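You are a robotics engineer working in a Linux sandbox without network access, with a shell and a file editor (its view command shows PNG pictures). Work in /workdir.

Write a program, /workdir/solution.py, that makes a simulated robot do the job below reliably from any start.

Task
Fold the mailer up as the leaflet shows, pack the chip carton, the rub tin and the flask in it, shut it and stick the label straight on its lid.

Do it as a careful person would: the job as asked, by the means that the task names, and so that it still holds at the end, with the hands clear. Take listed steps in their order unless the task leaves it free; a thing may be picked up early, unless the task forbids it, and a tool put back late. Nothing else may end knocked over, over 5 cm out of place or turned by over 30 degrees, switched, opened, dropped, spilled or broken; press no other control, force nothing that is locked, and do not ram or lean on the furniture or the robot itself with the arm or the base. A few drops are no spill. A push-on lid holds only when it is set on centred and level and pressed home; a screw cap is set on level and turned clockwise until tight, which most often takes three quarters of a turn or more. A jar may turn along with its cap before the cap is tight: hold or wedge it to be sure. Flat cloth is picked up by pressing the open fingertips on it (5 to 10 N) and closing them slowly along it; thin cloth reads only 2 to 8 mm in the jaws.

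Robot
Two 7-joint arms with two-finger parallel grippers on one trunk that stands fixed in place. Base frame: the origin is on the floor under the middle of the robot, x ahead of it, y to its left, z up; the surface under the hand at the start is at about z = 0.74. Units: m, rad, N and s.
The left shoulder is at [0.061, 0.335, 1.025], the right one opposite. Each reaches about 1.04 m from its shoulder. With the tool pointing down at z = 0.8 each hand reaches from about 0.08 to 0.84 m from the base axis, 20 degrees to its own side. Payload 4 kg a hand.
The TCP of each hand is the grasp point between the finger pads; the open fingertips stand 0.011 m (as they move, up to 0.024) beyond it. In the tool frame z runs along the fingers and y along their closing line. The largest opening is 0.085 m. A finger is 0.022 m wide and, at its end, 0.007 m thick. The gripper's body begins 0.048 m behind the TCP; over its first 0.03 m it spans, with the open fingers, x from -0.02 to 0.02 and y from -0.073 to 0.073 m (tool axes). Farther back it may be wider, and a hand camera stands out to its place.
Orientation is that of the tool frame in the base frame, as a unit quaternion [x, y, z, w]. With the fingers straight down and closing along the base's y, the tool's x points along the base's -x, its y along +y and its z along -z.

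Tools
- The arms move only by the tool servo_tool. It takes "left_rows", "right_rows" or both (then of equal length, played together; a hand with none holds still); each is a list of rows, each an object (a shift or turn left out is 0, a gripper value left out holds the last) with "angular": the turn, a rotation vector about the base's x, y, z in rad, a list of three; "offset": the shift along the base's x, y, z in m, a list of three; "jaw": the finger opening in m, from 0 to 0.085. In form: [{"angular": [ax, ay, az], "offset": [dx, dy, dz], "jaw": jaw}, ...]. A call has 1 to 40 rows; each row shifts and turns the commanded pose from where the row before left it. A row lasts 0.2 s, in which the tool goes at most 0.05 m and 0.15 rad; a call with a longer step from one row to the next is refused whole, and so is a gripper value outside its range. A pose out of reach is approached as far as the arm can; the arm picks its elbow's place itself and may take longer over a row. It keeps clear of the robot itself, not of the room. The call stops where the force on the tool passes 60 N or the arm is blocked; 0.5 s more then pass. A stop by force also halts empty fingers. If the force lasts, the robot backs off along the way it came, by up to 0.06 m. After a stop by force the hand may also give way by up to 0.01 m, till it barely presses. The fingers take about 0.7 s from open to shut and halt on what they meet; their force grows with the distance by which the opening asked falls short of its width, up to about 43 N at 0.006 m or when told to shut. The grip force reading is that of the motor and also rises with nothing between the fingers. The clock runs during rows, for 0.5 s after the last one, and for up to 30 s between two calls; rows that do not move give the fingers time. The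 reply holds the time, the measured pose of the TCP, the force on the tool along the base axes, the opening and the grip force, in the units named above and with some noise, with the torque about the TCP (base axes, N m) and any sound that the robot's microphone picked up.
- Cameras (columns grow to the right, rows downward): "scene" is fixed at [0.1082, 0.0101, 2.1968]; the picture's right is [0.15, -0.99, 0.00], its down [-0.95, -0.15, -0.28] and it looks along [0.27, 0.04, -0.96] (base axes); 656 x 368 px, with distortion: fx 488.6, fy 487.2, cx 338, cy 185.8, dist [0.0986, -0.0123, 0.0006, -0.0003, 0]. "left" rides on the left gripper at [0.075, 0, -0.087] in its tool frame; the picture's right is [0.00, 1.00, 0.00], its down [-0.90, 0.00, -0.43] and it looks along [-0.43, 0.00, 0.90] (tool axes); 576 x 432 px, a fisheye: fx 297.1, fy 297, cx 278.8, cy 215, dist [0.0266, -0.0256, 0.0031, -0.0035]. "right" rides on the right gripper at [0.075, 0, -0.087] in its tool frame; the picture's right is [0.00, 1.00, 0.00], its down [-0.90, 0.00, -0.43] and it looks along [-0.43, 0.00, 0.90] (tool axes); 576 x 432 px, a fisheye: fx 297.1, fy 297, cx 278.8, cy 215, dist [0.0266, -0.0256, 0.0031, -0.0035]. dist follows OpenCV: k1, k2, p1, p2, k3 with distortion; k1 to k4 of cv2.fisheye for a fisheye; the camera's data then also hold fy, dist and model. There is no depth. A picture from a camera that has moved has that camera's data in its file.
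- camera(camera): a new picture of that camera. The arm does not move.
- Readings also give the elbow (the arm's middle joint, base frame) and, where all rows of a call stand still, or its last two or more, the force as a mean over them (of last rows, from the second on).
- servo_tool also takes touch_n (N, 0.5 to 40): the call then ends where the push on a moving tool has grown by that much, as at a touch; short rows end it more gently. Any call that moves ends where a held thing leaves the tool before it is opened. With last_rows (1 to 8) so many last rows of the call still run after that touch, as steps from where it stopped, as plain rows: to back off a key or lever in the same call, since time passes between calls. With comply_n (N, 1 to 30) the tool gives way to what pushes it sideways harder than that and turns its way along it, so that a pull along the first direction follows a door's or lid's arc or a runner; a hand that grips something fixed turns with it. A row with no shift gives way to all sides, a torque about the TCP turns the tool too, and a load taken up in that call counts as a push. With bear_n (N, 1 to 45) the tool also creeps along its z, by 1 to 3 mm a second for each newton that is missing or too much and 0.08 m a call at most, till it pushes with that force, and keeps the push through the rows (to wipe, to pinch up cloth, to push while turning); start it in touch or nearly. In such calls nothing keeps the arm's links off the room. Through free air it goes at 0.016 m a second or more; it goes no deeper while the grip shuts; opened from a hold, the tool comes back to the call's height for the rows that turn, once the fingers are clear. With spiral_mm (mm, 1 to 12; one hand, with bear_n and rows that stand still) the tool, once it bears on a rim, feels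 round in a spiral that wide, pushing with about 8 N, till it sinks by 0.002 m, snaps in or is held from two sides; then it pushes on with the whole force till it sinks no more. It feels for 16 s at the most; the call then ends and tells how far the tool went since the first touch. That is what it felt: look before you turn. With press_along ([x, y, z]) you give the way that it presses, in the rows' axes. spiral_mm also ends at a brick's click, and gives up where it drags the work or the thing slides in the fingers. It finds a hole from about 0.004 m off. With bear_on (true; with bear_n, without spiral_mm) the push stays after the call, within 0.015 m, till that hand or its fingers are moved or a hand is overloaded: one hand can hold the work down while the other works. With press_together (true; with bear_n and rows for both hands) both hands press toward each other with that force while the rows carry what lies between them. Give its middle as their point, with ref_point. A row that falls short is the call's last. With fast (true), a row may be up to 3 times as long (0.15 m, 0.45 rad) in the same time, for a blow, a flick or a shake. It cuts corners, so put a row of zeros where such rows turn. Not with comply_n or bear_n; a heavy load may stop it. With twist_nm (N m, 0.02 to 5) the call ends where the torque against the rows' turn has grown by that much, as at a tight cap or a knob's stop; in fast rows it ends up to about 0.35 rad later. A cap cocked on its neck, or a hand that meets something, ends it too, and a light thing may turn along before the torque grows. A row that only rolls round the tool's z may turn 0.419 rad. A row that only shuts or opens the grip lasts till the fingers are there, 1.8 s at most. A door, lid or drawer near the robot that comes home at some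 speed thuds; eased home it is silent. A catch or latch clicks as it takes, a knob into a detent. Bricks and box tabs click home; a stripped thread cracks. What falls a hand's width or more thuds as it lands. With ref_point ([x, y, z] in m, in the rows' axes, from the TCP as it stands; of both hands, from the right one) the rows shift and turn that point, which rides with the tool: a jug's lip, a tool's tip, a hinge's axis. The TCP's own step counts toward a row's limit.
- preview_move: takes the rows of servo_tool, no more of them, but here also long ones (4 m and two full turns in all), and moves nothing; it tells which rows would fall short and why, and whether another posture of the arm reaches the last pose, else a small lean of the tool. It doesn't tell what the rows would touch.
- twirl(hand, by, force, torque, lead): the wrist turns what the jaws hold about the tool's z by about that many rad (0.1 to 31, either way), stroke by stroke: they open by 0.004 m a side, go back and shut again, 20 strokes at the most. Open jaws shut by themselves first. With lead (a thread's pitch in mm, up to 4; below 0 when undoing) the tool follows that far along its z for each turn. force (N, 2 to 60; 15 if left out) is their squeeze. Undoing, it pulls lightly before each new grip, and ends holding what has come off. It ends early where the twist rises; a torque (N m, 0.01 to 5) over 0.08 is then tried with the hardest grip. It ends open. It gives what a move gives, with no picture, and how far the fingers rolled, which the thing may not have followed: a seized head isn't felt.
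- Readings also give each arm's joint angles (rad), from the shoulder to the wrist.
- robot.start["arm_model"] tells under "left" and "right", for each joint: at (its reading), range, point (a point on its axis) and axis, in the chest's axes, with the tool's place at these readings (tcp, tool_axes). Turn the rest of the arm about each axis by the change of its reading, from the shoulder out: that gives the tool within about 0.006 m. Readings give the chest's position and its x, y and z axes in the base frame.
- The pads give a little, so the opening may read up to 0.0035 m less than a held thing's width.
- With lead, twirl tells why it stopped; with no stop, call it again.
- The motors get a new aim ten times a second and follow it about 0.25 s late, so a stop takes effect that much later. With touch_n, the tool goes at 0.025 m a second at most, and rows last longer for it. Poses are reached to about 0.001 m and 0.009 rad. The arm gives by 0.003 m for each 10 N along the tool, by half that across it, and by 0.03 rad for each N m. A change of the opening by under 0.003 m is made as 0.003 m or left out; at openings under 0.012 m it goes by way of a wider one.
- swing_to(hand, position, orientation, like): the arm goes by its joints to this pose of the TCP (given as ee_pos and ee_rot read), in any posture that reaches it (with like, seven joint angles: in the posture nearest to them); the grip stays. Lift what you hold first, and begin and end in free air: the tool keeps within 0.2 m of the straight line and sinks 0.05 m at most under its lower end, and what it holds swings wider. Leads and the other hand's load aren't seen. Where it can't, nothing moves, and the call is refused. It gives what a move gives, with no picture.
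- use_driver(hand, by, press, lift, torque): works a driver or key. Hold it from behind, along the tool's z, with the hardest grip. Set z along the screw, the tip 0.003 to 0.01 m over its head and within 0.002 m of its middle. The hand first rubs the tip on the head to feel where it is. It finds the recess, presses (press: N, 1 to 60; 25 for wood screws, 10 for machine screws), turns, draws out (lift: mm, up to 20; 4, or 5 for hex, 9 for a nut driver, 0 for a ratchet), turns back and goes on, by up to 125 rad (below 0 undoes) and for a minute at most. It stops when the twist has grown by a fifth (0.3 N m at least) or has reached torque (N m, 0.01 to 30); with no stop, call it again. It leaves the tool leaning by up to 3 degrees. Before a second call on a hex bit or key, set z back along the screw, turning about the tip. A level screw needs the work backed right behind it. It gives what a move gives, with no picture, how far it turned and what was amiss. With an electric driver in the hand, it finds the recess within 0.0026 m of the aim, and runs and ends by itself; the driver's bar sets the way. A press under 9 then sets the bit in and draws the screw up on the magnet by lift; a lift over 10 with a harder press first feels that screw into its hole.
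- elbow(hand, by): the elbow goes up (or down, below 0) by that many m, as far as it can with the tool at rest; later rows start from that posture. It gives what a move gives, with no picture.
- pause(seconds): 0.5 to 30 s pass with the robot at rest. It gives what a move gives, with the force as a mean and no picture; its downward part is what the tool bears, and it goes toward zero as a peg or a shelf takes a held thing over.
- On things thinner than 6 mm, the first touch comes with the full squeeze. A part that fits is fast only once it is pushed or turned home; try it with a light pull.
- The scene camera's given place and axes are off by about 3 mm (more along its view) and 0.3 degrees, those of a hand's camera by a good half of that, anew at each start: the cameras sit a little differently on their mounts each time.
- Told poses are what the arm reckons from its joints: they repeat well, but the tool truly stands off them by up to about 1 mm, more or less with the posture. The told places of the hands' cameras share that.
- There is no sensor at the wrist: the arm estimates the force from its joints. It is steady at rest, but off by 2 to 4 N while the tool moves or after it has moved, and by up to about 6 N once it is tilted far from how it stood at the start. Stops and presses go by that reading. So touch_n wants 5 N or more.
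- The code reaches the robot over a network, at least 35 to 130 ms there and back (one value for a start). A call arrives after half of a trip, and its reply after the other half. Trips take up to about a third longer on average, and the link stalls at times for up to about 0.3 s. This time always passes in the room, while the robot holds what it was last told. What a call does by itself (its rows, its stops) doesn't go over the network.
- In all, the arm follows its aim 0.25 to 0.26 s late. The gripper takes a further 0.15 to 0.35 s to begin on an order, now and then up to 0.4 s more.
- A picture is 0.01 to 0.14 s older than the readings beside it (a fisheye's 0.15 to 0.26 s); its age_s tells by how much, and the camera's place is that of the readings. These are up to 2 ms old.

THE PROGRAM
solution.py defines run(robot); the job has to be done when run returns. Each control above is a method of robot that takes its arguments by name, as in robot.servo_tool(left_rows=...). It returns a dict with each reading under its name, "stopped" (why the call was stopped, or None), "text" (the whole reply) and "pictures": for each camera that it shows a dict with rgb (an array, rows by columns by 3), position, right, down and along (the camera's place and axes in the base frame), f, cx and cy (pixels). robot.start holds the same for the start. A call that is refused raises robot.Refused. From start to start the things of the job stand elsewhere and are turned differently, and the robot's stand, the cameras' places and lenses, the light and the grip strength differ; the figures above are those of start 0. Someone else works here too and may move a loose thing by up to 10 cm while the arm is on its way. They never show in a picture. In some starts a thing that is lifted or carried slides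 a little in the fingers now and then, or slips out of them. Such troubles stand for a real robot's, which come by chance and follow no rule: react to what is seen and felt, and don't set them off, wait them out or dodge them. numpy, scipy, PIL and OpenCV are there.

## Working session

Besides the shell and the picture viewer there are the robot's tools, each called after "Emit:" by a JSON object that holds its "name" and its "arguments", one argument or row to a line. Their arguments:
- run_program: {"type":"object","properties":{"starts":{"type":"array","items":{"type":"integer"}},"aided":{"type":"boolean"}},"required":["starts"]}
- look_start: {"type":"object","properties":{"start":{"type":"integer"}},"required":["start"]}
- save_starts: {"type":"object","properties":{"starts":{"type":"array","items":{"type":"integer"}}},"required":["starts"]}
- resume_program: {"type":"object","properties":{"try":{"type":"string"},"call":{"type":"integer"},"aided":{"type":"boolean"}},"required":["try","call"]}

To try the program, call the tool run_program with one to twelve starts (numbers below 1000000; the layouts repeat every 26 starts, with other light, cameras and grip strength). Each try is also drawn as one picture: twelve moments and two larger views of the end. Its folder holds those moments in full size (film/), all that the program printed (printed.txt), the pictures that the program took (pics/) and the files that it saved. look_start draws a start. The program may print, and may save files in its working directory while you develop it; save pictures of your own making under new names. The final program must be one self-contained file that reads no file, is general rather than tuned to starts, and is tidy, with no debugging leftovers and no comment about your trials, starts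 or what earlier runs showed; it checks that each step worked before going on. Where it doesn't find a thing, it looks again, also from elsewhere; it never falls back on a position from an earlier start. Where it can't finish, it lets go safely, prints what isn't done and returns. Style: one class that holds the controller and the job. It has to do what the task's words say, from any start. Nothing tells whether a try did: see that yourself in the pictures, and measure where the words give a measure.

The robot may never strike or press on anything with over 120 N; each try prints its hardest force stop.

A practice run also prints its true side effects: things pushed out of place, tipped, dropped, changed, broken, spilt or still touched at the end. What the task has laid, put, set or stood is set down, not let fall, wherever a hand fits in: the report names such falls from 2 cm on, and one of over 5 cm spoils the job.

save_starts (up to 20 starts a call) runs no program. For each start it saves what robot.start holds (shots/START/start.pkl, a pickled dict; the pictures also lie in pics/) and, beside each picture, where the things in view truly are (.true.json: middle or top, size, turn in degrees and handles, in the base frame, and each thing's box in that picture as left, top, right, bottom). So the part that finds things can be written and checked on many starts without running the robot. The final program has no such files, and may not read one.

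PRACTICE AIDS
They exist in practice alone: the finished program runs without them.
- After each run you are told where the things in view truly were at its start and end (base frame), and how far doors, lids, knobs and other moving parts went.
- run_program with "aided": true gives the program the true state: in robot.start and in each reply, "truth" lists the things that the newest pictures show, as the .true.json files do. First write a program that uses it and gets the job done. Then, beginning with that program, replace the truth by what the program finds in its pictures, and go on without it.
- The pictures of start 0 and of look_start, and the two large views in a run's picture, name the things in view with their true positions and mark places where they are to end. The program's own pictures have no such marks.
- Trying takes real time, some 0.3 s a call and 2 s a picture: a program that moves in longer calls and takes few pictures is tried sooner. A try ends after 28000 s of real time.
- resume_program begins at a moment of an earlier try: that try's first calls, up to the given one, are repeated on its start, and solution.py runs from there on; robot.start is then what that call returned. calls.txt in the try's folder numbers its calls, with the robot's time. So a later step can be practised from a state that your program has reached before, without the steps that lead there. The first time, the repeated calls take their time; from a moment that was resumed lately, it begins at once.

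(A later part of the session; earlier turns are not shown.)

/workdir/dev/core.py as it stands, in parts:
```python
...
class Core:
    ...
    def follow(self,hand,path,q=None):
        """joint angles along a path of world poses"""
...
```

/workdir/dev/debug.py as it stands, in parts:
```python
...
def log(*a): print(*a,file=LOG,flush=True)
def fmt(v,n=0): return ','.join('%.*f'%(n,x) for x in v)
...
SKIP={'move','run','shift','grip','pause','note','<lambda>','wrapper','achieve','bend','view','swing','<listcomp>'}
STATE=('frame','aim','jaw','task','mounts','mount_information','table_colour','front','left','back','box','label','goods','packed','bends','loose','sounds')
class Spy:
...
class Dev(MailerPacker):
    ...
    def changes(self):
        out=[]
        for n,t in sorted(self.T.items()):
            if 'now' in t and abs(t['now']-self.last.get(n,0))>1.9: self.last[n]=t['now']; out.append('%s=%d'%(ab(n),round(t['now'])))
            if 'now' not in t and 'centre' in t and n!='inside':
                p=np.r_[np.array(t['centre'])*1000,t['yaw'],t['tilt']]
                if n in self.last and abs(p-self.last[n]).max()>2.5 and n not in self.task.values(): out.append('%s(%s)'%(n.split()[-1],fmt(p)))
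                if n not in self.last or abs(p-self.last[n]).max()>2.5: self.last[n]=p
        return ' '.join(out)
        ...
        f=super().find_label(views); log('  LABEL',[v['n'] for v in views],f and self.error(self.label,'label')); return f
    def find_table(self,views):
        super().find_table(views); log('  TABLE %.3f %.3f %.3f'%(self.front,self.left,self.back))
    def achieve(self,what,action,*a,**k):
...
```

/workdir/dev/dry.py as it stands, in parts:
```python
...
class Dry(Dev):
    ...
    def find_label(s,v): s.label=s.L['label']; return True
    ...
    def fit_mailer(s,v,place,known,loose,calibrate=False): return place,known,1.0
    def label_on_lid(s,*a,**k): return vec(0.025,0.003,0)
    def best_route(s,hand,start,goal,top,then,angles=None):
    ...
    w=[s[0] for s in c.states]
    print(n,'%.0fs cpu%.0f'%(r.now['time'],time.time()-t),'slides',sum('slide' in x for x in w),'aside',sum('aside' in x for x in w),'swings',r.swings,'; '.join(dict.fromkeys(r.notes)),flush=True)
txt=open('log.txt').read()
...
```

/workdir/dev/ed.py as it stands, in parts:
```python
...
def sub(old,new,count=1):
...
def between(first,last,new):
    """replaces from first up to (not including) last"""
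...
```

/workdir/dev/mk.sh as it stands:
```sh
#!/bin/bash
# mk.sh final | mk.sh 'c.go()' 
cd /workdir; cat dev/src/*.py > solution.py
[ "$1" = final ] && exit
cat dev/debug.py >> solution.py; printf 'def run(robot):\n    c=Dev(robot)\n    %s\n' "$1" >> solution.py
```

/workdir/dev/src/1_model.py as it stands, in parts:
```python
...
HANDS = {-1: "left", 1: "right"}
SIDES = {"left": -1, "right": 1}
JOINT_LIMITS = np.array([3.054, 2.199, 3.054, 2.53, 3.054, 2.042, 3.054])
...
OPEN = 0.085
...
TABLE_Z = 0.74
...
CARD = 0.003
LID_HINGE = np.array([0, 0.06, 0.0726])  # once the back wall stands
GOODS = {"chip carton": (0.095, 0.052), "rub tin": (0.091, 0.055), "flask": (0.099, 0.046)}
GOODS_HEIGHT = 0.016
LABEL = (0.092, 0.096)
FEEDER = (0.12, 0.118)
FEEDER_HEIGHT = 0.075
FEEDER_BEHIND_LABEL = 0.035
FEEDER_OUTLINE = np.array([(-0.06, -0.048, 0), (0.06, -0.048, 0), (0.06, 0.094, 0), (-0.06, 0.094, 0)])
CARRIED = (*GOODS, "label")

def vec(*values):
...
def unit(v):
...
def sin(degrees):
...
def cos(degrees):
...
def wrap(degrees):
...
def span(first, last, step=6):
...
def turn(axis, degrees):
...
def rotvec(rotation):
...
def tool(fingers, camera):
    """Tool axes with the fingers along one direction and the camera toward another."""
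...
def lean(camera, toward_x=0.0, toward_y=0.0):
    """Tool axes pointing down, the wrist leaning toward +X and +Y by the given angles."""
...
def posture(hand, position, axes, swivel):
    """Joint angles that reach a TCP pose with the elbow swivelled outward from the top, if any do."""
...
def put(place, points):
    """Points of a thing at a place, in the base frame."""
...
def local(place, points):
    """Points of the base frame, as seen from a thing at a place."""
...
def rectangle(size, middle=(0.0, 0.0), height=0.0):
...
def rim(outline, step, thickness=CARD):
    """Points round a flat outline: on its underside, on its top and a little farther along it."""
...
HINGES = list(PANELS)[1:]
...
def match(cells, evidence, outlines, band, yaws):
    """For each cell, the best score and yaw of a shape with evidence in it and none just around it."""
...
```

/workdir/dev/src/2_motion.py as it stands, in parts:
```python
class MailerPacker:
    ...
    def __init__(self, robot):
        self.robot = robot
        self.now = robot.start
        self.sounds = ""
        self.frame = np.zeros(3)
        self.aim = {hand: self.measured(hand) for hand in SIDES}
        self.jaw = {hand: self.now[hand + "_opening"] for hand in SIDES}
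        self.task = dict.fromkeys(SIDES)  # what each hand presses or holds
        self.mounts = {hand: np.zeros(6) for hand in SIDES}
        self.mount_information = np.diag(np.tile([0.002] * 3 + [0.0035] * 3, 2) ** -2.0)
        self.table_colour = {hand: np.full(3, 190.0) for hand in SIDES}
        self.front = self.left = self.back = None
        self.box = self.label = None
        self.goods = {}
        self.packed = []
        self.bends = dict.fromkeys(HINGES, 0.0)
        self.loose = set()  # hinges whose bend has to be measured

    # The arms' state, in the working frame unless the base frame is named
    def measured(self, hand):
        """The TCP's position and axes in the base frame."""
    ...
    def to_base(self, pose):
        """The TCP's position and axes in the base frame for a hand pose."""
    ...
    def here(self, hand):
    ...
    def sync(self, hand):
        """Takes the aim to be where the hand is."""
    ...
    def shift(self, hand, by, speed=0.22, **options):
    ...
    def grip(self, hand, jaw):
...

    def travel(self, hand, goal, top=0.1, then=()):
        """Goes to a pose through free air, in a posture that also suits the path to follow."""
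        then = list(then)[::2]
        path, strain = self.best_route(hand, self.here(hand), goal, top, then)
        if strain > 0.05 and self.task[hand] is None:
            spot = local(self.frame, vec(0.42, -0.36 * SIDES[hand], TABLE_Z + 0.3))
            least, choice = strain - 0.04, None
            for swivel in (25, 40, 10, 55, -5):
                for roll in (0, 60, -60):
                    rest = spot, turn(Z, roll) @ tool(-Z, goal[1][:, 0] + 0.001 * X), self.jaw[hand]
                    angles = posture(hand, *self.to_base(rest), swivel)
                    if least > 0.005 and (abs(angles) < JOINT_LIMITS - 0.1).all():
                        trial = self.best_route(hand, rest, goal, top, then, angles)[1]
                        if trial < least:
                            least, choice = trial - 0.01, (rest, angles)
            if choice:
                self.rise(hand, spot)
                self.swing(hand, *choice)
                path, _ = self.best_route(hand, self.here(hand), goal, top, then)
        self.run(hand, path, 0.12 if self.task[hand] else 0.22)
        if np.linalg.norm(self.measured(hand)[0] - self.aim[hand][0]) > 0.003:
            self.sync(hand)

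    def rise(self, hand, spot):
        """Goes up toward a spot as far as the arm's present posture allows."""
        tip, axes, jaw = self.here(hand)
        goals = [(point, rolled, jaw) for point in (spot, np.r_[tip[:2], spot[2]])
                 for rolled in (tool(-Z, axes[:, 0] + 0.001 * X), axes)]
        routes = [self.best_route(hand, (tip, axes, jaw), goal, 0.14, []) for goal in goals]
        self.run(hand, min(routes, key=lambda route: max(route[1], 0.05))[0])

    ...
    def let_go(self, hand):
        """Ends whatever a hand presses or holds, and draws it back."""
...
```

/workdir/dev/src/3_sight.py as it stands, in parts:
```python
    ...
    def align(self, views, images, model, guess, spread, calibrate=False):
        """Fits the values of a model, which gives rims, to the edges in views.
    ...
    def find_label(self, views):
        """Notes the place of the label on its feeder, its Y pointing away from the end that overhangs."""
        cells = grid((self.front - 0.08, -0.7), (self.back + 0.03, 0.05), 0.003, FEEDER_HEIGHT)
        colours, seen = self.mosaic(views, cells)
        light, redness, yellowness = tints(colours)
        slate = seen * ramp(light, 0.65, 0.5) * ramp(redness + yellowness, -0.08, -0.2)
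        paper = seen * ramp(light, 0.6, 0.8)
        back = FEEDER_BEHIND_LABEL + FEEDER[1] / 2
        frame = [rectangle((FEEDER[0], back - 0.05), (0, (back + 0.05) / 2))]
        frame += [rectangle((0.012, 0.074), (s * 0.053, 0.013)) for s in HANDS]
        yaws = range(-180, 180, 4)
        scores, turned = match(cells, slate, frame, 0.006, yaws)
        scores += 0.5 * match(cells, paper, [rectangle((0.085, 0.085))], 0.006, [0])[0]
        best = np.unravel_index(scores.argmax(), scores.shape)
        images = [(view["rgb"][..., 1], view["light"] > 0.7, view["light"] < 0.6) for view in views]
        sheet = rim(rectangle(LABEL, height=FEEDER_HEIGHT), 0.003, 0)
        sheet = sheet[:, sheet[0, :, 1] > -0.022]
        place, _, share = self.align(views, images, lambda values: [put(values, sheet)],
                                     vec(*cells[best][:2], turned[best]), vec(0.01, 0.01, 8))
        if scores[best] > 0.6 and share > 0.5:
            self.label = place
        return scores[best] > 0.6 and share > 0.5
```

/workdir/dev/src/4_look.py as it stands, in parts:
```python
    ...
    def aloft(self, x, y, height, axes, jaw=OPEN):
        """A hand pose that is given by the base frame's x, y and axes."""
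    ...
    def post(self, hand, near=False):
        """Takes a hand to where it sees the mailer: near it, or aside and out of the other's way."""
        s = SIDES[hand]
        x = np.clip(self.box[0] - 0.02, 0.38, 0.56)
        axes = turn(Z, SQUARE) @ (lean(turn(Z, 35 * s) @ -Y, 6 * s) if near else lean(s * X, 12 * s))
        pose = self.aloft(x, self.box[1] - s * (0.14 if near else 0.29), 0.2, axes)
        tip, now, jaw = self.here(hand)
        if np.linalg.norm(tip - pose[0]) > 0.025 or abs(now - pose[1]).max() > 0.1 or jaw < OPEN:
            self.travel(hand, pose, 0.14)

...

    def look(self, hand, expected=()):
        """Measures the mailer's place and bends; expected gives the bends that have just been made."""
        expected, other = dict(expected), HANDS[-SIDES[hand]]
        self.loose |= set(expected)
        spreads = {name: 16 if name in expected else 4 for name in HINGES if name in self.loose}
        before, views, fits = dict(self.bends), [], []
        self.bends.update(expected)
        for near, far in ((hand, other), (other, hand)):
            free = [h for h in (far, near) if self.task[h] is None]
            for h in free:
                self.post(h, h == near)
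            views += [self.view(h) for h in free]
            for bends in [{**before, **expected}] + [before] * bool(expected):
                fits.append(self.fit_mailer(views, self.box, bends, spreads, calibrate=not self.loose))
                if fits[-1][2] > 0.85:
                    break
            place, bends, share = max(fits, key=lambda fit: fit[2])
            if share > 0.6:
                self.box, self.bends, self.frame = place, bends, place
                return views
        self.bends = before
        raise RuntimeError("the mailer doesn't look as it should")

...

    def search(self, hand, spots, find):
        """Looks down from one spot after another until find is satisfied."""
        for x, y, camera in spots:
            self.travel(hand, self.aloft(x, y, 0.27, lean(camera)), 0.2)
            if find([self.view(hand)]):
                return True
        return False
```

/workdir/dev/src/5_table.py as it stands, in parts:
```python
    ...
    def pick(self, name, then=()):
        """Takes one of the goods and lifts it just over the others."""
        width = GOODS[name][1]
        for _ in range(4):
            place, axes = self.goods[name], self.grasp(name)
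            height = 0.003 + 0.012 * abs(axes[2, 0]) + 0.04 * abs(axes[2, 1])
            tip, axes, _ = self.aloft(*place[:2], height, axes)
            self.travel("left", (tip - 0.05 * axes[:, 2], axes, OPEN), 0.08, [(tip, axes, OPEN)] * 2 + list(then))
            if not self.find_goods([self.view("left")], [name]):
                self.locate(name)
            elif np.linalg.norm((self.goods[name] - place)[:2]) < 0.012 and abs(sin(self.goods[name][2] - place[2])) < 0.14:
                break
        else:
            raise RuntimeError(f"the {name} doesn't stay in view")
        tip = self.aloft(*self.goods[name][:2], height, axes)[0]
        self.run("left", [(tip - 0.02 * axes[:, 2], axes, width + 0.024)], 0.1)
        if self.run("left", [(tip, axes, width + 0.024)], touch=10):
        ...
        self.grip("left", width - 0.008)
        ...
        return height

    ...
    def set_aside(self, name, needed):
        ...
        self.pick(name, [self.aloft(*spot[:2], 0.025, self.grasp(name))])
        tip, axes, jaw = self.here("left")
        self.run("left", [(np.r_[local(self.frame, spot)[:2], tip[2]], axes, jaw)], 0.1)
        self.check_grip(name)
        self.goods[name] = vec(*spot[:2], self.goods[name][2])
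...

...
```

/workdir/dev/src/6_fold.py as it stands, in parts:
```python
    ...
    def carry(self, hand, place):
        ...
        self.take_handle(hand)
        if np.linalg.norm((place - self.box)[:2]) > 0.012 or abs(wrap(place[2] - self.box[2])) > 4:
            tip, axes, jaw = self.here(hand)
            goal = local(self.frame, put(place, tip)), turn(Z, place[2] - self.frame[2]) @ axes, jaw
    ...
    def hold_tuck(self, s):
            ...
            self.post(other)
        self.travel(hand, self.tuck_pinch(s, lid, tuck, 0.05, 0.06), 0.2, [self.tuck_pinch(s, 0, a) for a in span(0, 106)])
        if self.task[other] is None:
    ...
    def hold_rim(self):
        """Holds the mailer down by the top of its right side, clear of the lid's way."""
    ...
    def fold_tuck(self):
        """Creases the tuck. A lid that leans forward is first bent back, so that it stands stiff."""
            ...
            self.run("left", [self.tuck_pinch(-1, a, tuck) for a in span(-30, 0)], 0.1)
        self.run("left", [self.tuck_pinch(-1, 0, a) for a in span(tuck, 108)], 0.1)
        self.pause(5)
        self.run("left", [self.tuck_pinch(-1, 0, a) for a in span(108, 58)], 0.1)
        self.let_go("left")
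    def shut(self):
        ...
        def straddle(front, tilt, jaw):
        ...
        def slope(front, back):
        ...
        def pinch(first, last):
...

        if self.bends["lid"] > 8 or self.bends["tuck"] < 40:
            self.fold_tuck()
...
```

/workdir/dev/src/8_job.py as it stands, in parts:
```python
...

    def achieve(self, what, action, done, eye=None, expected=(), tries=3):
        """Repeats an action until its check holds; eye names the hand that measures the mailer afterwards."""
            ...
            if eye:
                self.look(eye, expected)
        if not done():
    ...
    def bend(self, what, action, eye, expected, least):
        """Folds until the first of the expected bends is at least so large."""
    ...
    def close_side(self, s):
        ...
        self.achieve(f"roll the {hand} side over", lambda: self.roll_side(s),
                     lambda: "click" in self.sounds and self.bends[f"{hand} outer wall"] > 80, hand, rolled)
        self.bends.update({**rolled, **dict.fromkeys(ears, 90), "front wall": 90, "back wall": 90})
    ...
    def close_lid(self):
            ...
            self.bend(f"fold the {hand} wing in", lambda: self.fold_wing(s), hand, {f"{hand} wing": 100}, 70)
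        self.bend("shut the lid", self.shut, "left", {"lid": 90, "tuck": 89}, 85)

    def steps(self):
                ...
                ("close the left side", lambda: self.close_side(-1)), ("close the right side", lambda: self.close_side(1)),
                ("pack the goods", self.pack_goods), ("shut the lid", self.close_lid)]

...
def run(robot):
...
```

```bash
cd /workdir/dev; cat > src/7_label.py <<'E'

    # The label. It is pinched by its near right corner; skew is how far from the right the fingers come.

    def label_grip(self, place, skew, height, pitch, ahead=0.0, back=0.0, jaw=0.0):
        """The pose of a hand that holds that corner raised, while the rest of the label lies at a place."""
        along = turn(Z, skew) @ Y
        axes = tool(along * cos(pitch) - Z * sin(pitch), np.cross(Z, along))
        tip = vec(0.028, -0.029 - 0.011 * sin(skew), height) + ahead * along - back * axes[:, 2]
        return local(self.frame, put(place, tip)), turn(Z, place[2] - self.frame[2]) @ axes, jaw

    def peel_path(self, skew):
        return ([self.label_grip(self.label, skew, FEEDER_HEIGHT, 8, back=back, jaw=0.024) for back in (0.04, 0)]
                + [self.label_grip(self.label, skew, FEEDER_HEIGHT + height, pitch, ahead)
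                   for height, pitch, ahead in ((0, 8, 0), (0.01, 20, 0.001), (0.025, 35, 0.005), (0.045, 35, 0.015),
                                                (0.07, 35, 0.03), (0.12, 35, 0.03))])

    def lay_path(self, skew, place):
        return [self.label_grip(place, skew, LID_HEIGHT + height, 35, ahead)
                for height, ahead in ((0.12, 0.03), (0.07, 0.03), (0.045, 0.015), (0.028, 0.007), (0.016, 0.003))]

    def label_spot(self):
        return np.r_[put(self.box, LABEL_SPOT)[:2], self.box[2]]

    def take_label(self):
        """Peels the label off its feeder with the right hand, while the left one keeps it in view."""
        def onward(skew):
            peel, lay = self.peel_path(skew), self.lay_path(skew, self.label_spot())
            twist = rotvec(lay[0][1] @ peel[-1][1].T)
            across = [(peel[-1][0] + t * (lay[0][0] - peel[-1][0]),
                       Rotation.from_rotvec(t * twist).as_matrix() @ peel[-1][1], 0.0) for t in np.linspace(0, 1, 9)]
            return peel + across + lay + [self.label_grip(self.label_spot(), skew, LID_HEIGHT + 0.016, 35, back=0.06)] * 2

        x, y = (0.5, -0.35) if self.label is None else self.label[:2]
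        self.post("left")
        if not self.search("right", [(np.clip(x, 0.38, 0.6), y - 0.02, -Y), (0.45, -0.4, -Y), (0.55, -0.25, X)],
                           self.find_label):
            raise RuntimeError("the label isn't to be seen")
        place, plans = self.label, {}
        for skew in (45, 60, 75, 30, 90):
            plans[skew] = self.plan("right", self.peel_path(skew)[0], 0.14, onward(skew))[0]
            if plans[skew] < 0.02:
                break
        self.skew = min(plans, key=plans.get)
        path = self.peel_path(self.skew)
        self.travel("right", path[0], 0.14, onward(self.skew))
        self.travel("left", self.aloft(min(place[0], 0.5), place[1] + 0.28, 0.26, lean(Y, 0, 35)), 0.2)
        if self.find_label([self.view("left")]) and self.moved(place, self.label):
            raise RuntimeError("the label has been moved")
        self.label = place
        self.run("right", path[1:2], 0.06)
        self.run("right", path[2:3], 0.03)
        self.grip("right", 0.0)
        self.task["right"] = "label"
        self.run("right", path[3:], 0.03)

    def label_on_lid(self, held):
        """The label's place in the mailer's frame, by those edges that lie flat, and whether it is sure."""
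        def model(values):
            return [put(box, put(values, sheet) - TABLE_Z * Z)]

        self.travel("left", (vec(-0.07, 0.005, 0.15), lean(X, -25), OPEN), 0.14)
        views = [self.view("left")]
        box, _, share = self.fit_mailer(views, self.box, self.bends, {})
        box = box if share > 0.5 else self.box
        sheet = rim(rectangle(LABEL, height=LID_HEIGHT), 0.003, 0)
        if held:
            sheet = sheet[:, (sheet[0] - vec(0.028, -0.037, 0)) @ turn(Z, self.skew) @ Y > 0.045]
        images = [(-view["redness"], (view["redness"] < 0.2) & (view["light"] > 0.5), view["redness"] > 0.35)
                  for view in views]
        fits = [self.align(views, images, model, LABEL_SPOT + vec(u, v, 0), vec(0.02, 0.02, 10))
                for u in (0, -0.009, 0.009, 0.018) for v in (0, -0.009, -0.018, 0.006)]
        place, doubt, share = max(fits, key=lambda fit: fit[2])
        self.box = box
        return place, share > 0.6 and max(doubt[:2]) < 0.002 and doubt[2] < 1.5

    def lay_label(self):
        """Lowers the label on the lid, sets it straight, pins it there and lets go of its corner."""
        self.look("left")
        aim = self.label_spot()
        path = self.lay_path(self.skew, aim)
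        self.travel("left", (vec(-0.07, 0.005, 0.15), lean(X, -25), OPEN), 0.14)
        self.run("right", path[:1], 0.1, spin=0.5)
        self.watch("left")
        self.run("right", path[1:], 0.04)
        for _ in range(5):
            place, sure = self.label_on_lid(held=True)
            off = place - LABEL_SPOT if sure else vec(0, 0.008, 0)
            if max(abs(off[:2])) < 0.002 and abs(off[2]) < 1:
                break
            aim = aim - turn(Z, self.box[2]) @ off
            self.run("right", self.lay_path(self.skew, aim)[-1:], 0.02, spin=0.2)
        pin = LABEL_SPOT + vec(-0.02, 0.025, LID_HEIGHT)
        self.run("left", [(pin + 0.015 * Z, lean(X, -15), 0.0)], 0.1)
        self.shift("left", -0.022 * Z, 0.01, touch=6)
        self.task.update(left="press", right=None)
        self.grip("right", 0.014)
        self.run("right", [self.label_grip(aim, self.skew, LID_HEIGHT + 0.016, 35, back=0.06, jaw=0.014)], 0.02)
        self.let_go("left")
        self.laid = True

    def smooth_label(self):
        """Dabs the label down all over, from its far edge to its near one."""
        def height(v):
            self.travel("left", (vec(place[0], v, LID_HEIGHT + 0.008), axes, 0.0), LID_HEIGHT + 0.01)
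            self.shift("left", -0.016 * Z, 0.005, touch=6)
            return self.tip("left")[2]

        self.post("right")
        place, sure = self.label_on_lid(held=False)
        place, axes = place if sure else LABEL_SPOT, lean(X)
        ends = place[1] + vec(0.03, -0.03)
        plane = np.polyfit(ends, [height(v) for v in ends], 1)
        self.shift("left", 0.008 * Z)
        path = []
        for row, v in enumerate(np.linspace(0.042, -0.042, 7)):
            for u in np.linspace(-0.038, 0.038, 5)[::(-1) ** row]:
                spot = put(place, vec(u, v, 0))[:2]
                path += [(np.r_[spot, np.polyval(plane, spot[1]) + rise], axes, 0.0)
                         for rise in (0.006, 0.006, -0.002, -0.002, -0.002, 0.006, 0.006)]
        self.run("left", path, 0.1)
        self.shift("left", 0.05 * Z)

    def stick_label(self):
        self.achieve("take the label", self.take_label, lambda: self.task["right"] == "label", tries=4)
        self.achieve("lay the label on the lid", self.lay_label, lambda: self.laid)
        self.smooth_label()
        place, sure = self.label_on_lid(held=False)
        for hand in SIDES:
            self.post(hand)
        if not sure or abs(place[2]) > 5:
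            raise RuntimeError("the label isn't seen to lie straight")
E
python - <<'E'
from ed import *
sub('LID_HINGE = np.array([0, 0.06, 0.0726])  # once the back wall stands\n','LID_HINGE = np.array([0, 0.06, 0.0726])  # once the back wall stands\nLID_HEIGHT = 0.074\n')
sub('''FEEDER = (0.12, 0.118)
FEEDER_HEIGHT = 0.075
FEEDER_BEHIND_LABEL = 0.035
FEEDER_OUTLINE = np.array([(-0.06, -0.048, 0), (0.06, -0.048, 0), (0.06, 0.094, 0), (-0.06, 0.094, 0)])
''','''LABEL_SPOT = np.array([0.025, 0.003, 0])  # on the lid, as the leaflet shows it
FEEDER_HEIGHT = 0.075
FEEDER_OUTLINE = np.array([(-0.06, -0.048, 0), (0.06, -0.048, 0), (0.06, 0.094, 0), (-0.06, 0.094, 0)])
''')
sub('''        back = FEEDER_BEHIND_LABEL + FEEDER[1] / 2
        frame = [rectangle((FEEDER[0], back - 0.05), (0, (back + 0.05) / 2))]
        frame += [rectangle((0.012, 0.074), (s * 0.053, 0.013)) for s in HANDS]
        yaws = range(-180, 180, 4)
        scores, turned = match(cells, slate, frame, 0.006, yaws)
''','''        frame = [rectangle((0.12, 0.044), (0, 0.072))] + [rectangle((0.012, 0.074), (s * 0.053, 0.013)) for s in HANDS]
        scores, turned = match(cells, slate, frame, 0.006, range(-180, 180, 4))
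''')
sub("        self.packed = []\n","        self.packed = []\n        self.skew = None  # how the label is held\n        self.laid = False\n")
sub("'loose','sounds')","'loose','sounds','skew','laid')")
between('    def travel(self','    def rise(','''    def plan(self, hand, goal, top, then):
        """The least strain on the way to a pose and along the path to follow, and any swing that it takes."""
        then = list(then)[::2]
        least, choice = self.best_route(hand, self.here(hand), goal, top, then)[1], None
        if least > 0.05 and self.task[hand] is None:
            spot = local(self.frame, vec(0.42, -0.36 * SIDES[hand], TABLE_Z + 0.3))
            bar = least - 0.04
            for swivel in (25, 40, 10, 55, -5):
                for roll in (0, 60, -60):
                    rest = spot, turn(Z, roll) @ tool(-Z, goal[1][:, 0] + 0.001 * X), self.jaw[hand]
                    angles = posture(hand, *self.to_base(rest), swivel)
                    if bar > 0.005 and (abs(angles) < JOINT_LIMITS - 0.1).all():
                        trial = self.best_route(hand, rest, goal, top, then, angles)[1]
                        if trial < bar:
                            least, bar, choice = trial, trial - 0.01, (rest, angles)
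        return least, choice

    def travel(self, hand, goal, top=0.1, then=()):
        """Goes to a pose through free air, in a posture that also suits the path to follow."""
        tip, axes, jaw = self.here(hand)
        if np.linalg.norm(tip - goal[0]) < 0.001 and abs(axes - goal[1]).max() < 0.01 and jaw == goal[2]:
            return
        swing = self.plan(hand, goal, top, then)[1]
        if swing:
            self.rise(hand, swing[0][0])
            self.swing(hand, *swing)
        path = self.best_route(hand, self.here(hand), goal, top, list(then)[::2])[0]
        self.run(hand, path, 0.12 if self.task[hand] else 0.22)
        if np.linalg.norm(self.measured(hand)[0] - self.aim[hand][0]) > 0.003:
            self.sync(hand)

''')
sub("lean(s * X, 12 * s))","lean(s * X, 28 * s))")
between('    def look(self','    def search(','''    def look(self, hand, *outcomes):
        """Measures the mailer's place and bends; outcomes are the bends that the last step may have left."""
        hoped, other = outcomes[0] if outcomes else {}, HANDS[-SIDES[hand]]
        self.loose |= set(hoped)
        spreads = {name: 16 if name in hoped else 4 for name in HINGES if name in self.loose}
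        before, views, fits = dict(self.bends), [], []
        self.bends.update(hoped)
        for near, far in ((hand, other), (other, hand)):
            free = [h for h in (far, near) if self.task[h] is None]
            for h in free:
                self.post(h, h == near)
            views += [self.view(h) for h in free]
            fits += [self.fit_mailer(views, self.box, {**before, **bends}, spreads, calibrate=not self.loose)
                     for bends in (*outcomes, {})]
            place, bends, share = max(fits, key=lambda fit: fit[2])
            if share > 0.6:
                self.box, self.bends, self.frame = place, bends, place
                return views
        self.bends = before
        raise RuntimeError("the mailer doesn't look as it should")

    @staticmethod
    def moved(before, after):
        return np.linalg.norm((after - before)[:2]) > 0.012 or abs(wrap(after[2] - before[2])) > 4

    def watch(self, *hands):
        """Checks from where the hands are that nobody has moved the mailer since it was measured."""
        place, _, share = self.fit_mailer([self.view(hand) for hand in hands], self.box, self.bends, {})
        if share > 0.5 and self.moved(self.box, place):
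            self.box = place
            raise RuntimeError("the mailer has been moved")

''')
sub("        if np.linalg.norm((place - self.box)[:2]) > 0.012 or abs(wrap(place[2] - self.box[2])) > 4:\n            tip, axes, jaw","        if self.moved(self.box, place):\n            tip, axes, jaw")
sub("def achieve(self, what, action, done, eye=None, expected=(), tries=3):","def achieve(self, what, action, done, eye=None, *outcomes, tries=3):")
sub("self.look(eye, expected)","self.look(eye, *outcomes)")
sub('''        self.bend("shut the lid", self.shut, "left", {"lid": 90, "tuck": 89}, 85)''','''        self.achieve("shut the lid", self.shut, lambda: self.bends["lid"] > 85 and self.bends["tuck"] > 78, "left",
                     *({"lid": lid, "tuck": tuck} for lid, tuck in ((90, 89), (67, 104), (53, 42), (20, 50))))''')
sub('("shut the lid", self.close_lid)]','("shut the lid", self.close_lid), ("stick the label on", self.stick_label)]')
sub("hand, rolled)","hand, rolled, tries=4)")
# tuck
sub("for a in span(tuck, 108)]","for a in span(tuck, 100)]"); sub("for a in span(108, 58)]","for a in span(100, 54)]"); sub("for a in span(0, 106)]","for a in span(0, 100)]")
between('''        if self.bends["lid"] > 8 or self.bends["tuck"] < 40:''',None,'''        def close(first):
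            path = []
            for lid in span(first, 90, 2):
                tilt = np.interp(lid, [63, 80], [slope(*roof(63, 113)), 0])
                jaw = np.interp(lid, [63, 76], [np.linalg.norm(np.subtract(*roof(63, 113))), OPEN])
                path.append(straddle(roof(lid, 113)[1] - vec(0, cos(tilt), -sin(tilt)) * jaw, tilt, jaw))
            return path

        def steer():
            if self.bends["lid"] > 8 or self.bends["tuck"] < 40:
                self.fold_tuck()
                self.look("right", {"lid": 0, "tuck": 54})
            start = self.bends["tuck"] - 9
            tip, axes, jaw = pinch(start, start)[0]
            self.travel("left", (tip + 0.02 * Z, axes, jaw), 0.25, pinch(start, 113))
            holds = [straddle(front, slope(front, back), np.linalg.norm(back - front))
                     for front, back in (roof(lid, 113) for lid in span(52, 63, 2))]
            for path in (pinch(start, 75), pinch(75, 95), pinch(95, 113), holds, close(63)[:8]):
                if self.run("left", path, 0.04, touch=15):
                    raise RuntimeError("the lid doesn't give way")

        self.hold_rim()
        if self.bends["lid"] > 58 and self.bends["tuck"] > 85:
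            self.travel("left", close(min(self.bends["lid"] - 8, 76))[0], 0.16)
            self.run("left", close(min(self.bends["lid"] - 8, 76)), 0.02)
        else:
            steer()
            self.run("left", close(63)[8:], 0.03)
        self.shift("left", -0.004 * Z, 0.02)
        self.shift("left", 0.01 * Z, 0.02)
        self.shift("left", 0.06 * Z, 0.05)
        self.let_go("right")
''')
# goods offset
sub('''            tip, axes, _ = self.aloft(*place[:2], height, axes)
''','''            offset = 0.009 * unit(axes[:, 0] * [1, 1, 0])[:2]
            tip, axes, _ = self.aloft(*place[:2] + offset, height, axes)
''')
sub("tip = self.aloft(*self.goods[name][:2], height, axes)[0]","tip = self.aloft(*self.goods[name][:2] + offset, height, axes)[0]")
sub('''"""Takes one of the goods and lifts it just over the others."""''','''"""Takes one of the goods, a little off its middle toward the camera, and lifts it just over the others."""''')
sub('''        tip, axes, jaw = self.here("left")
        self.run("left", [(np.r_[local(self.frame, spot)[:2], tip[2]], axes, jaw)], 0.1)
''','''        self.shift("left", turn(Z, -self.frame[2]) @ (spot - put(self.goods[name], np.zeros(3))), 0.1)
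''')
E
sed -i 's/def label_on_lid(s,\*a,\*\*k): return vec(0.025,0.003,0)/def label_on_lid(s,*a,**k): s.travel("left", (vec(-0.07, 0.005, 0.15), lean(X, -25), OPEN), 0.14); return vec(0.025,0.003,0),True/; s/n\[.stopped.\]=None; n\[.text.\]=.heard: click./&/' dry.py
sed -i "s/'aside',sum('aside' in x for x in w),/'aside',sum('aside' in x for x in w),'skew',c.skew,/" dry.py
ls /tmp/lay.pkl; ./mk.sh 'c.go(0,9)'; cat dryall.sh; time python dry.py 0 9 17; tail -30 /tmp/log.txt | cut -c1-150
```

```text
/tmp/lay.pkl
export OMP_NUM_THREADS=1; cd /workdir
(timeout 560 python dev/dry.py $1 $2 $(seq 0 12) > /tmp/d1.txt 2>&1 & timeout 560 python dev/dry.py $1 $2 $(seq 13 25) > /tmp/d2.txt 2>&1; wait); cat /tmp/d1.txt /tmp/d2.txt | uniq | cut -c1-260
17 940s cpu23 slides 1 aside 0 skew 60 swings 11 
304 822s take_label<act r(507,-86,75) F(0,0,0) !! heard: click 
305 828s take_label<act r(477,-87,195) F(0,0,0) !! heard: click 
== lay the label on the lid @305 828.2s
306 831s travel<travel l(-140,-20,200) F(0,0,0) !! heard: click 
307 838s travel<travel l(-70,5,150) F(0,0,0) !! heard: click 
308 843s lay_label<act r(27,-21,194) F(0,0,0) !! heard: click 
309 847s lay_label<act r(50,-34,90) F(0,0,0) !! heard: click 
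310 849s lay_label<act l(5,28,89) F(0,0,0) !! heard: click 
311 852s lay_label<act l(5,28,67) F(0,0,0) !! as much as was askedheard: click 
312 853s lay_label<act r(50,-34,90) F(0,0,0) o14.0 !! heard: click 
313 857s lay_label<act r(96,-60,124) F(0,0,0) o14.0 !! heard: click 
314 858s let_go<lay_label l(5,28,117) F(0,0,0) !! heard: click 
315 862s travel<travel r(290,-20,200) F(0,0,0) !! heard: click 
316 864s travel<travel l(-70,5,150) F(0,0,0) !! heard: click 
317 866s travel<travel l(25,33,82) F(0,0,0) !! heard: click 
318 870s height<smooth_label l(25,33,66) F(0,0,0) !! as much as was askedheard: click 
319 872s travel<travel l(25,-27,82) F(0,0,0) !! heard: click 
320 875s height<smooth_label l(25,-27,66) F(0,0,0) !! as much as was askedheard: click 
321 876s smooth_label<stick_label l(25,-27,74) F(0,0,0) !! heard: click 
322 885s smooth_label<stick_label l(63,31,72) F(0,0,0) !! heard: click 
323 894s smooth_label<stick_label l(-13,17,72) F(0,0,0) !! heard: click 
324 902s smooth_label<stick_label l(44,3,64) F(0,0,0) !! heard: click 
325 911s smooth_label<stick_label l(25,-11,72) F(0,0,0) !! heard: click 
326 920s smooth_label<stick_label l(25,-25,72) F(0,0,0) !! heard: click 
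327 929s smooth_label<stick_label l(44,-39,64) F(0,0,0) !! heard: click 
328 931s smooth_label<stick_label l(63,-39,72) F(0,0,0) !! heard: click 
329 932s smooth_label<stick_label l(63,-39,122) F(0,0,0) !! heard: click 
330 934s travel<travel l(-70,5,150) F(0,0,0) !! heard: click 
331 940s travel<travel l(-290,-20,200) F(0,0,0) !! heard: click 
END 940s
real	0m23.578s
user	0m23.584s
sys	0m0.100s
```

```bash
cd /workdir/dev; python - <<'E'
from ed import *
sub("and n not in self.task.values():","and (n not in self.task.values() or n=='label'):")
sub("    def find_table(self,views):\n        super()","""    def label_on_lid(self,held):
        p,sure=super().label_on_lid(held); t,m=self.T.get('label'),self.T.get('mailer')
        log('  NOTE label on lid',fmt(p*[1000,1000,1],1),sure,'true',t and m and fmt([*local(vec(*m['centre'][:2],m['yaw']),np.array(t['centre']))*1000,t['yaw']-m['yaw'],t['tilt']])); return p,sure
    def find_table(self,views):
        super()""")
E
./mk.sh "c.restore('059_start17',452,491); c.bends.update(lid=90,tuck=89); c.task=dict.fromkeys(SIDES); c.jaw=dict.fromkeys(SIDES,OPEN); c.go(6,7)"
```

```text
(no output)
```

Emit:
{"name": "resume_program", "arguments": {
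  "try": "059_start17",
  "call": 491,
  "aided": true
}}

```text
start 17: the program ran to its end; ended at 1229 s after 51 calls; force stops 0; side effects: none; picture: runs/060_start17/film.png
truly, at the start (base frame, m): mailer middle [0.435, 0.029, 0.741], turned -86.0 degrees; chip carton middle [0.531, 0.374, 0.748], turned 33.0 degrees; mailer inside top [0.439, 0.03, 0.743], turned -86.0 degrees; rub tin middle [0.609, 0.51, 0.748], turned 135.0 degrees; flask middle [0.698, 0.334, 0.748], turned 78.0 degrees; label middle [0.462, -0.363, 0.815], turned -58.0 degrees; mailer left inner wall middle [0.419, 0.24, 0.741], turned to 0.0 degrees (shut 90.0, open 0.0); mailer left wall top middle [0.421, 0.202, 0.741], turned to 0.0 degrees (shut 90.0, open 0.0); mailer left outer wall middle [0.424, 0.163, 0.741], turned to -0.0 degrees (shut 90.0, open 0.0); mailer left back ear middle [0.518, 0.158, 0.741], turned to 0.0 degrees (shut 90.0, open 0.0); mailer right outer wall middle [0.445, -0.104, 0.741], turned to -0.0 degrees (shut 90.0, open 0.0); mailer right wall top middle [0.448, -0.143, 0.741], turned to 0.0 degrees (shut 90.0, open 0.0); mailer right inner wall middle [0.451, -0.181, 0.741], turned to 0.0 degrees (shut 90.0, open 0.0); mailer right back ear middle [0.537, -0.085, 0.741], turned to 0.0 degrees (shut 90.0, open 0.0); mailer left front ear middle [0.333, 0.143, 0.741], turned to -0.0 degrees (shut 90.0, open 0.0); mailer right front ear middle [0.351, -0.099, 0.741], turned to -0.0 degrees (shut 90.0, open 0.0)
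truly, at the end (base frame, m): label middle [0.535, 0.073, 0.812], turned -93.0 degrees; label feeder middle [0.492, -0.344, 0.777], turned -58.0 degrees; mailer right wall top middle [0.535, 0.005, 0.813], turned to 81.8 degrees (shut 90.0, open 0.0); mailer left wall top middle [0.54, 0.195, 0.813], turned to 80.6 degrees (shut 90.0, open 0.0); mailer right outer wall middle [0.535, 0.001, 0.777], turned to 89.7 degrees (shut 90.0, open 0.0); mailer left outer wall middle [0.54, 0.198, 0.777], turned to 89.7 degrees (shut 90.0, open 0.0); mailer right inner wall middle [0.535, 0.008, 0.779], turned to 97.6 degrees (shut 90.0, open 0.0); mailer left inner wall middle [0.54, 0.191, 0.779], turned to 98.7 degrees (shut 90.0, open 0.0); mailer right lid wing middle [0.537, 0.017, 0.784], turned to 100.0 degrees (shut 90.0, open 0.0); mailer left lid wing middle [0.541, 0.182, 0.784], turned to 100.1 degrees (shut 90.0, open 0.0); mailer lid middle [0.538, 0.1, 0.81], turned to 91.5 degrees (shut 90.0, open 0.0); mailer front wall middle [0.478, 0.102, 0.777], turned to 89.4 degrees (shut 90.0, open 0.0); mailer tuck flap middle [0.481, 0.101, 0.776], turned to 88.1 degrees (shut 90.0, open 0.0); mailer back wall middle [0.596, 0.098, 0.777], turned to 90.8 degrees (shut 90.0, open 0.0)
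truly, parts that move: mailer left inner wall turns from 90 (shut) to 0 (open) degrees: 0 at the start, 0 to 98.7 on the way, 98.7 at the end; mailer left wall top turns from 90 (shut) to 0 (open) degrees: 0 at the start, 0 to 80.7 on the way, 80.6 at the end; mailer left outer wall turns from 90 (shut) to 0 (open) degrees: -0 at the start, -0 to 89.7 on the way, 89.7 at the end; mailer left back ear turns from 90 (shut) to 0 (open) degrees: 0 at the start, 0 to 0 on the way, 0 at the end; mailer right outer wall turns from 90 (shut) to 0 (open) degrees: -0 at the start, -0 to 90.3 on the way, 89.7 at the end; mailer right wall top turns from 90 (shut) to 0 (open) degrees: 0 at the start, 0 to 81.8 on the way, 81.8 at the end; mailer right inner wall turns from 90 (shut) to 0 (open) degrees: 0 at the start, 0 to 97.9 on the way, 97.6 at the end; mailer right back ear turns from 90 (shut) to 0 (open) degrees: 0 at the start, 0 to 0 on the way, 0 at the end
```

```bash
cd /workdir; cut -c1-170 runs/060_start17/log.txt; cat runs/060_start17/printed.txt; grep camera runs/060_start17/calls.txt | tail -9 | cut -c1-60
```

```text
== take the label @491 1066.8s
492 1070s travel<post l(-290,-22,200) F(0,2,-0)  | l=91
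493 1072s travel<search r(484,-71,270) F(-0,-1,1)  | t=88
  LABEL [495] (-0.3,1.6,-0.0)
496 1079s rise<travel r(464,-114,300) F(-0,-1,-0)  
497 1088s travel<take_label*swing_to r(463,-114,300) F(1,-1,0)  
498 1097s travel<take_label r(546,-87,143) F(-1,-2,3) o23.9  
499 1098s travel<take_label r(549,-85,80) F(-1,-3,4) o23.9  
500 1102s travel<take_label l(185,-73,260) F(-1,1,1)  
  LABEL [502] (-1.6,2.5,0.3)
503 1105s take_label<act r(509,-87,74) F(-0,-3,3) o23.9  
504 1106s take_label<act r(509,-87,77) F(1,-3,7) o0.4  | label(462,-363,818,-58,0)
505 1107s take_label<act r(509,-87,77) F(-0,-3,6) o0.4  
506 1113s take_label<act r(480,-89,195) F(1,-3,1) o0.4  | label(460,-349,903,-45,50)
== lay the label on the lid @506 1112.7s
507 1115s travel<post l(-141,-21,199) F(-0,0,-1)  
  FIT look [509] 538,103,-90 err (-1.9,-1.2,0.5) share 0.88 l=90/91 t=89/88 lw=98/100 rw=97/100 0.1s
510 1124s travel<lay_label l(-70,7,149) F(-1,0,1)  
511 1129s lay_label<act r(26,-20,195) F(-0,-1,1) o0.4  | label(546,92,902,-76,52)
  FIT watch [513] 537,103,-91 err (-1.8,-2.4,0.2) share 0.27  0.1s
514 1134s lay_label<act r(50,-34,91) F(-1,-1,4) o0.4  | label(539,78,828,-91,9)
  FIT label_on_lid [516] 536,103,-91 err (-2.0,-2.5,0.0) share 0.78  0.0s
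  NOTE label on lid 23.2,2.0,-0.3 True true 23,0,88,0,8
517 1138s lay_label<act l(4,29,89) F(-0,-1,0)  
518 1140s lay_label<act l(5,29,76) F(-0,-0,2) !! TOUCH 
519 1141s lay_label<act r(50,-34,91) F(-1,-0,1) o14.1  | carton(535,102,751,-2,0) label(538,74,826,-93,2)
520 1145s lay_label<act r(96,-60,125) F(-3,-2,2) o14.1  | label(535,73,813,-93,2) tin(536,101,767,-2,0)
521 1146s let_go<lay_label l(4,29,127) F(1,2,-1)  
522 1150s travel<post r(291,-19,200) F(-0,-1,2)  
523 1152s travel<label_on_lid l(-70,5,150) F(0,2,-0)  
  FIT label_on_lid [525] 535,101,-92 err (-1.4,-2.1,0.5) share 0.75  0.1s
  NOTE label on lid 26.2,0.4,-1.2 True true 27,-1,73,-1,2
526 1156s travel<height l(27,31,81) F(-1,0,0)  
527 1159s height<smooth_label l(27,31,74) F(-1,1,2) !! TOUCH 
528 1161s travel<height l(26,-30,82) F(-0,0,-0)  
529 1164s height<smooth_label l(26,-30,72) F(-1,0,1) !! TOUCH 
530 1165s smooth_label<stick_label l(26,-30,79) F(-1,1,-2)  
531 1174s smooth_label<stick_label l(65,28,80) F(0,2,-1)  
532 1182s smooth_label<stick_label l(-12,15,80) F(1,-1,-3)  
533 1191s smooth_label<stick_label l(45,0,73) F(-0,-1,3)  
534 1199s smooth_label<stick_label l(25,-14,79) F(-2,-1,-2)  
535 1208s smooth_label<stick_label l(25,-28,79) F(-0,1,-3)  
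536 1217s smooth_label<stick_label l(45,-41,71) F(1,0,2)  
537 1219s smooth_label<stick_label l(63,-42,77) F(-1,1,-2)  
538 1220s smooth_label<stick_label l(63,-42,128) F(-0,0,-2)  
539 1222s travel<label_on_lid l(-70,5,150) F(-0,0,0)  
  FIT label_on_lid [541] 535,101,-92 err (-1.3,-2.0,0.5) share 0.75  0.1s
  NOTE label on lid 25.8,0.7,-1.3 True true 27,-1,72,-1,2
542 1229s travel<post l(-288,-26,201) F(0,2,0)  
END 1229s
489 1065.5 s camera
491 1066.8 s camera
495 1073.0 s camera
502 1103.2 s camera
509 1116.6 s camera
513 1130.4 s camera
516 1135.7 s camera
525 1153.2 s camera
541 1223.2 s camera
```

View /workdir/runs/060_start17/film.png

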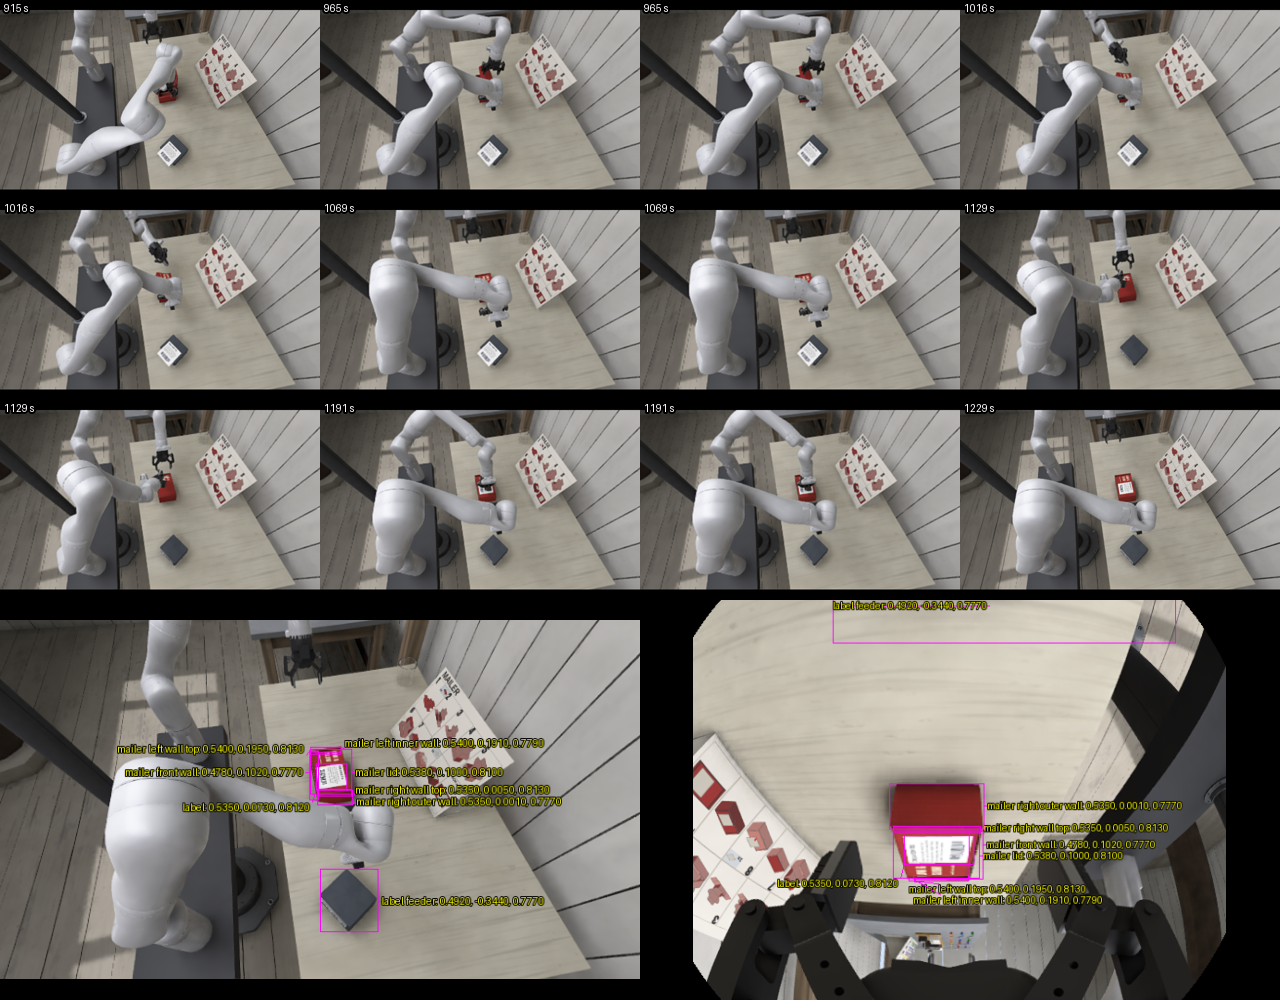

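```bash
cd /workdir; python dev/pic.py 060 513 516 525 541
```

```text
['570_left.png', '573_left.png', '582_left.png', '599_left.png']
```

View /workdir/pics/m.png

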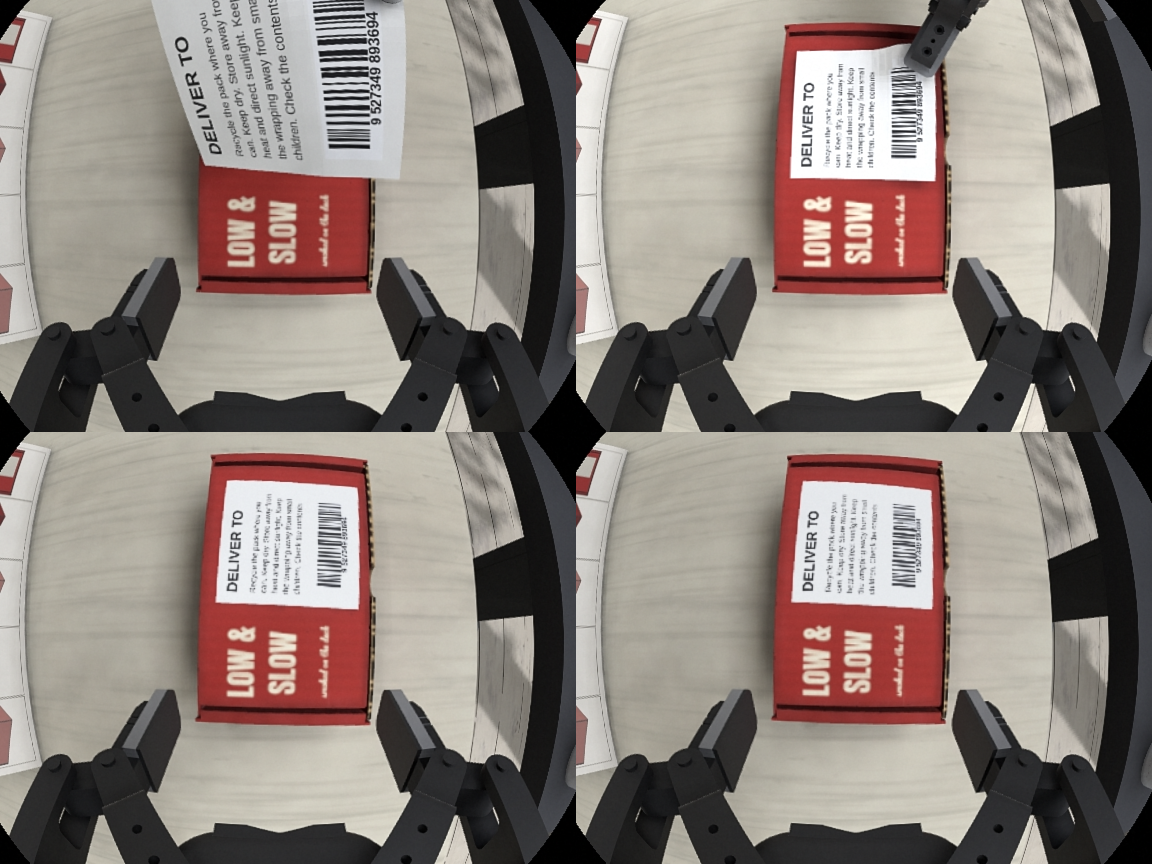

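```bash
cd /workdir/dev; python - <<'E'
from ed import *
sub("(0.028, 0.007), (0.016, 0.003))]","(0.03, 0.008), (0.019, 0.004))]")
sub("LID_HEIGHT + 0.016, 35","LID_HEIGHT + 0.019, 35",2)
sub('''        self.run("right", path[:1], 0.1, spin=0.5)
        self.watch("left")
''','''        self.watch("left")
        self.run("right", path[:1], 0.1, spin=0.5)
''')
sub('''        self.shift("left", -0.022 * Z, 0.01, touch=6)
''','''        self.shift("left", -0.022 * Z, 0.01, touch=6)
        self.shift("left", -0.004 * Z, 0.02)
''')
sub("(0.006, 0.006, -0.002, -0.002, -0.002, 0.006, 0.006)","(0.006, 0.006, -0.0035, -0.0035, -0.0035, 0.006, 0.006)")
sub("if max(abs(off[:2])) < 0.002 and abs(off[2]) < 1:","if max(abs(off[:2])) < 0.0025 and abs(off[2]) < 1:")
E
./mk.sh 'c.go(0,9)'; bash dryall.sh 0 9
```

```text
0 877s cpu19 slides 1 aside 0 skew 60 swings 7 
1 904s cpu19 slides 1 aside 0 skew 60 swings 7 
2 909s cpu21 slides 1 aside 0 skew 60 swings 10 
3 951s cpu22 slides 2 aside 1 skew 60 swings 9 
4 936s cpu25 slides 1 aside 0 skew 90 swings 11 
5 986s cpu22 slides 3 aside 1 skew 60 swings 8 
6 937s cpu21 slides 1 aside 0 skew 60 swings 10 
7 957s cpu18 slides 2 aside 2 skew 45 swings 8 
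8 916s cpu18 slides 2 aside 1 skew 60 swings 7 
9 968s cpu23 slides 2 aside 1 skew 60 swings 10 
10 884s cpu19 slides 1 aside 0 skew 60 swings 7 
11 932s cpu23 slides 2 aside 2 skew 75 swings 7 
12 998s cpu28 slides 3 aside 3 skew 60 swings 10 
13 960s cpu21 slides 2 aside 2 skew 60 swings 9 
14 931s cpu19 slides 2 aside 2 skew 60 swings 7 
15 1006s cpu23 slides 3 aside 1 skew 60 swings 10 
16 992s cpu31 slides 2 aside 2 skew 90 swings 9 
17 941s cpu20 slides 1 aside 0 skew 60 swings 11 
18 933s cpu17 slides 2 aside 1 skew 60 swings 8 
19 1015s cpu25 slides 3 aside 2 skew 60 swings 10 
20 940s cpu23 slides 3 aside 1 skew 60 swings 8 
21 939s cpu22 slides 2 aside 1 skew 75 swings 8 
22 912s cpu22 slides 2 aside 1 skew 75 swings 7 
23 1012s cpu20 slides 3 aside 2 skew 60 swings 7 
24 954s cpu21 slides 2 aside 1 skew 60 swings 10 
25 931s cpu42 slides 2 aside 1 skew 45 swings 9 
```

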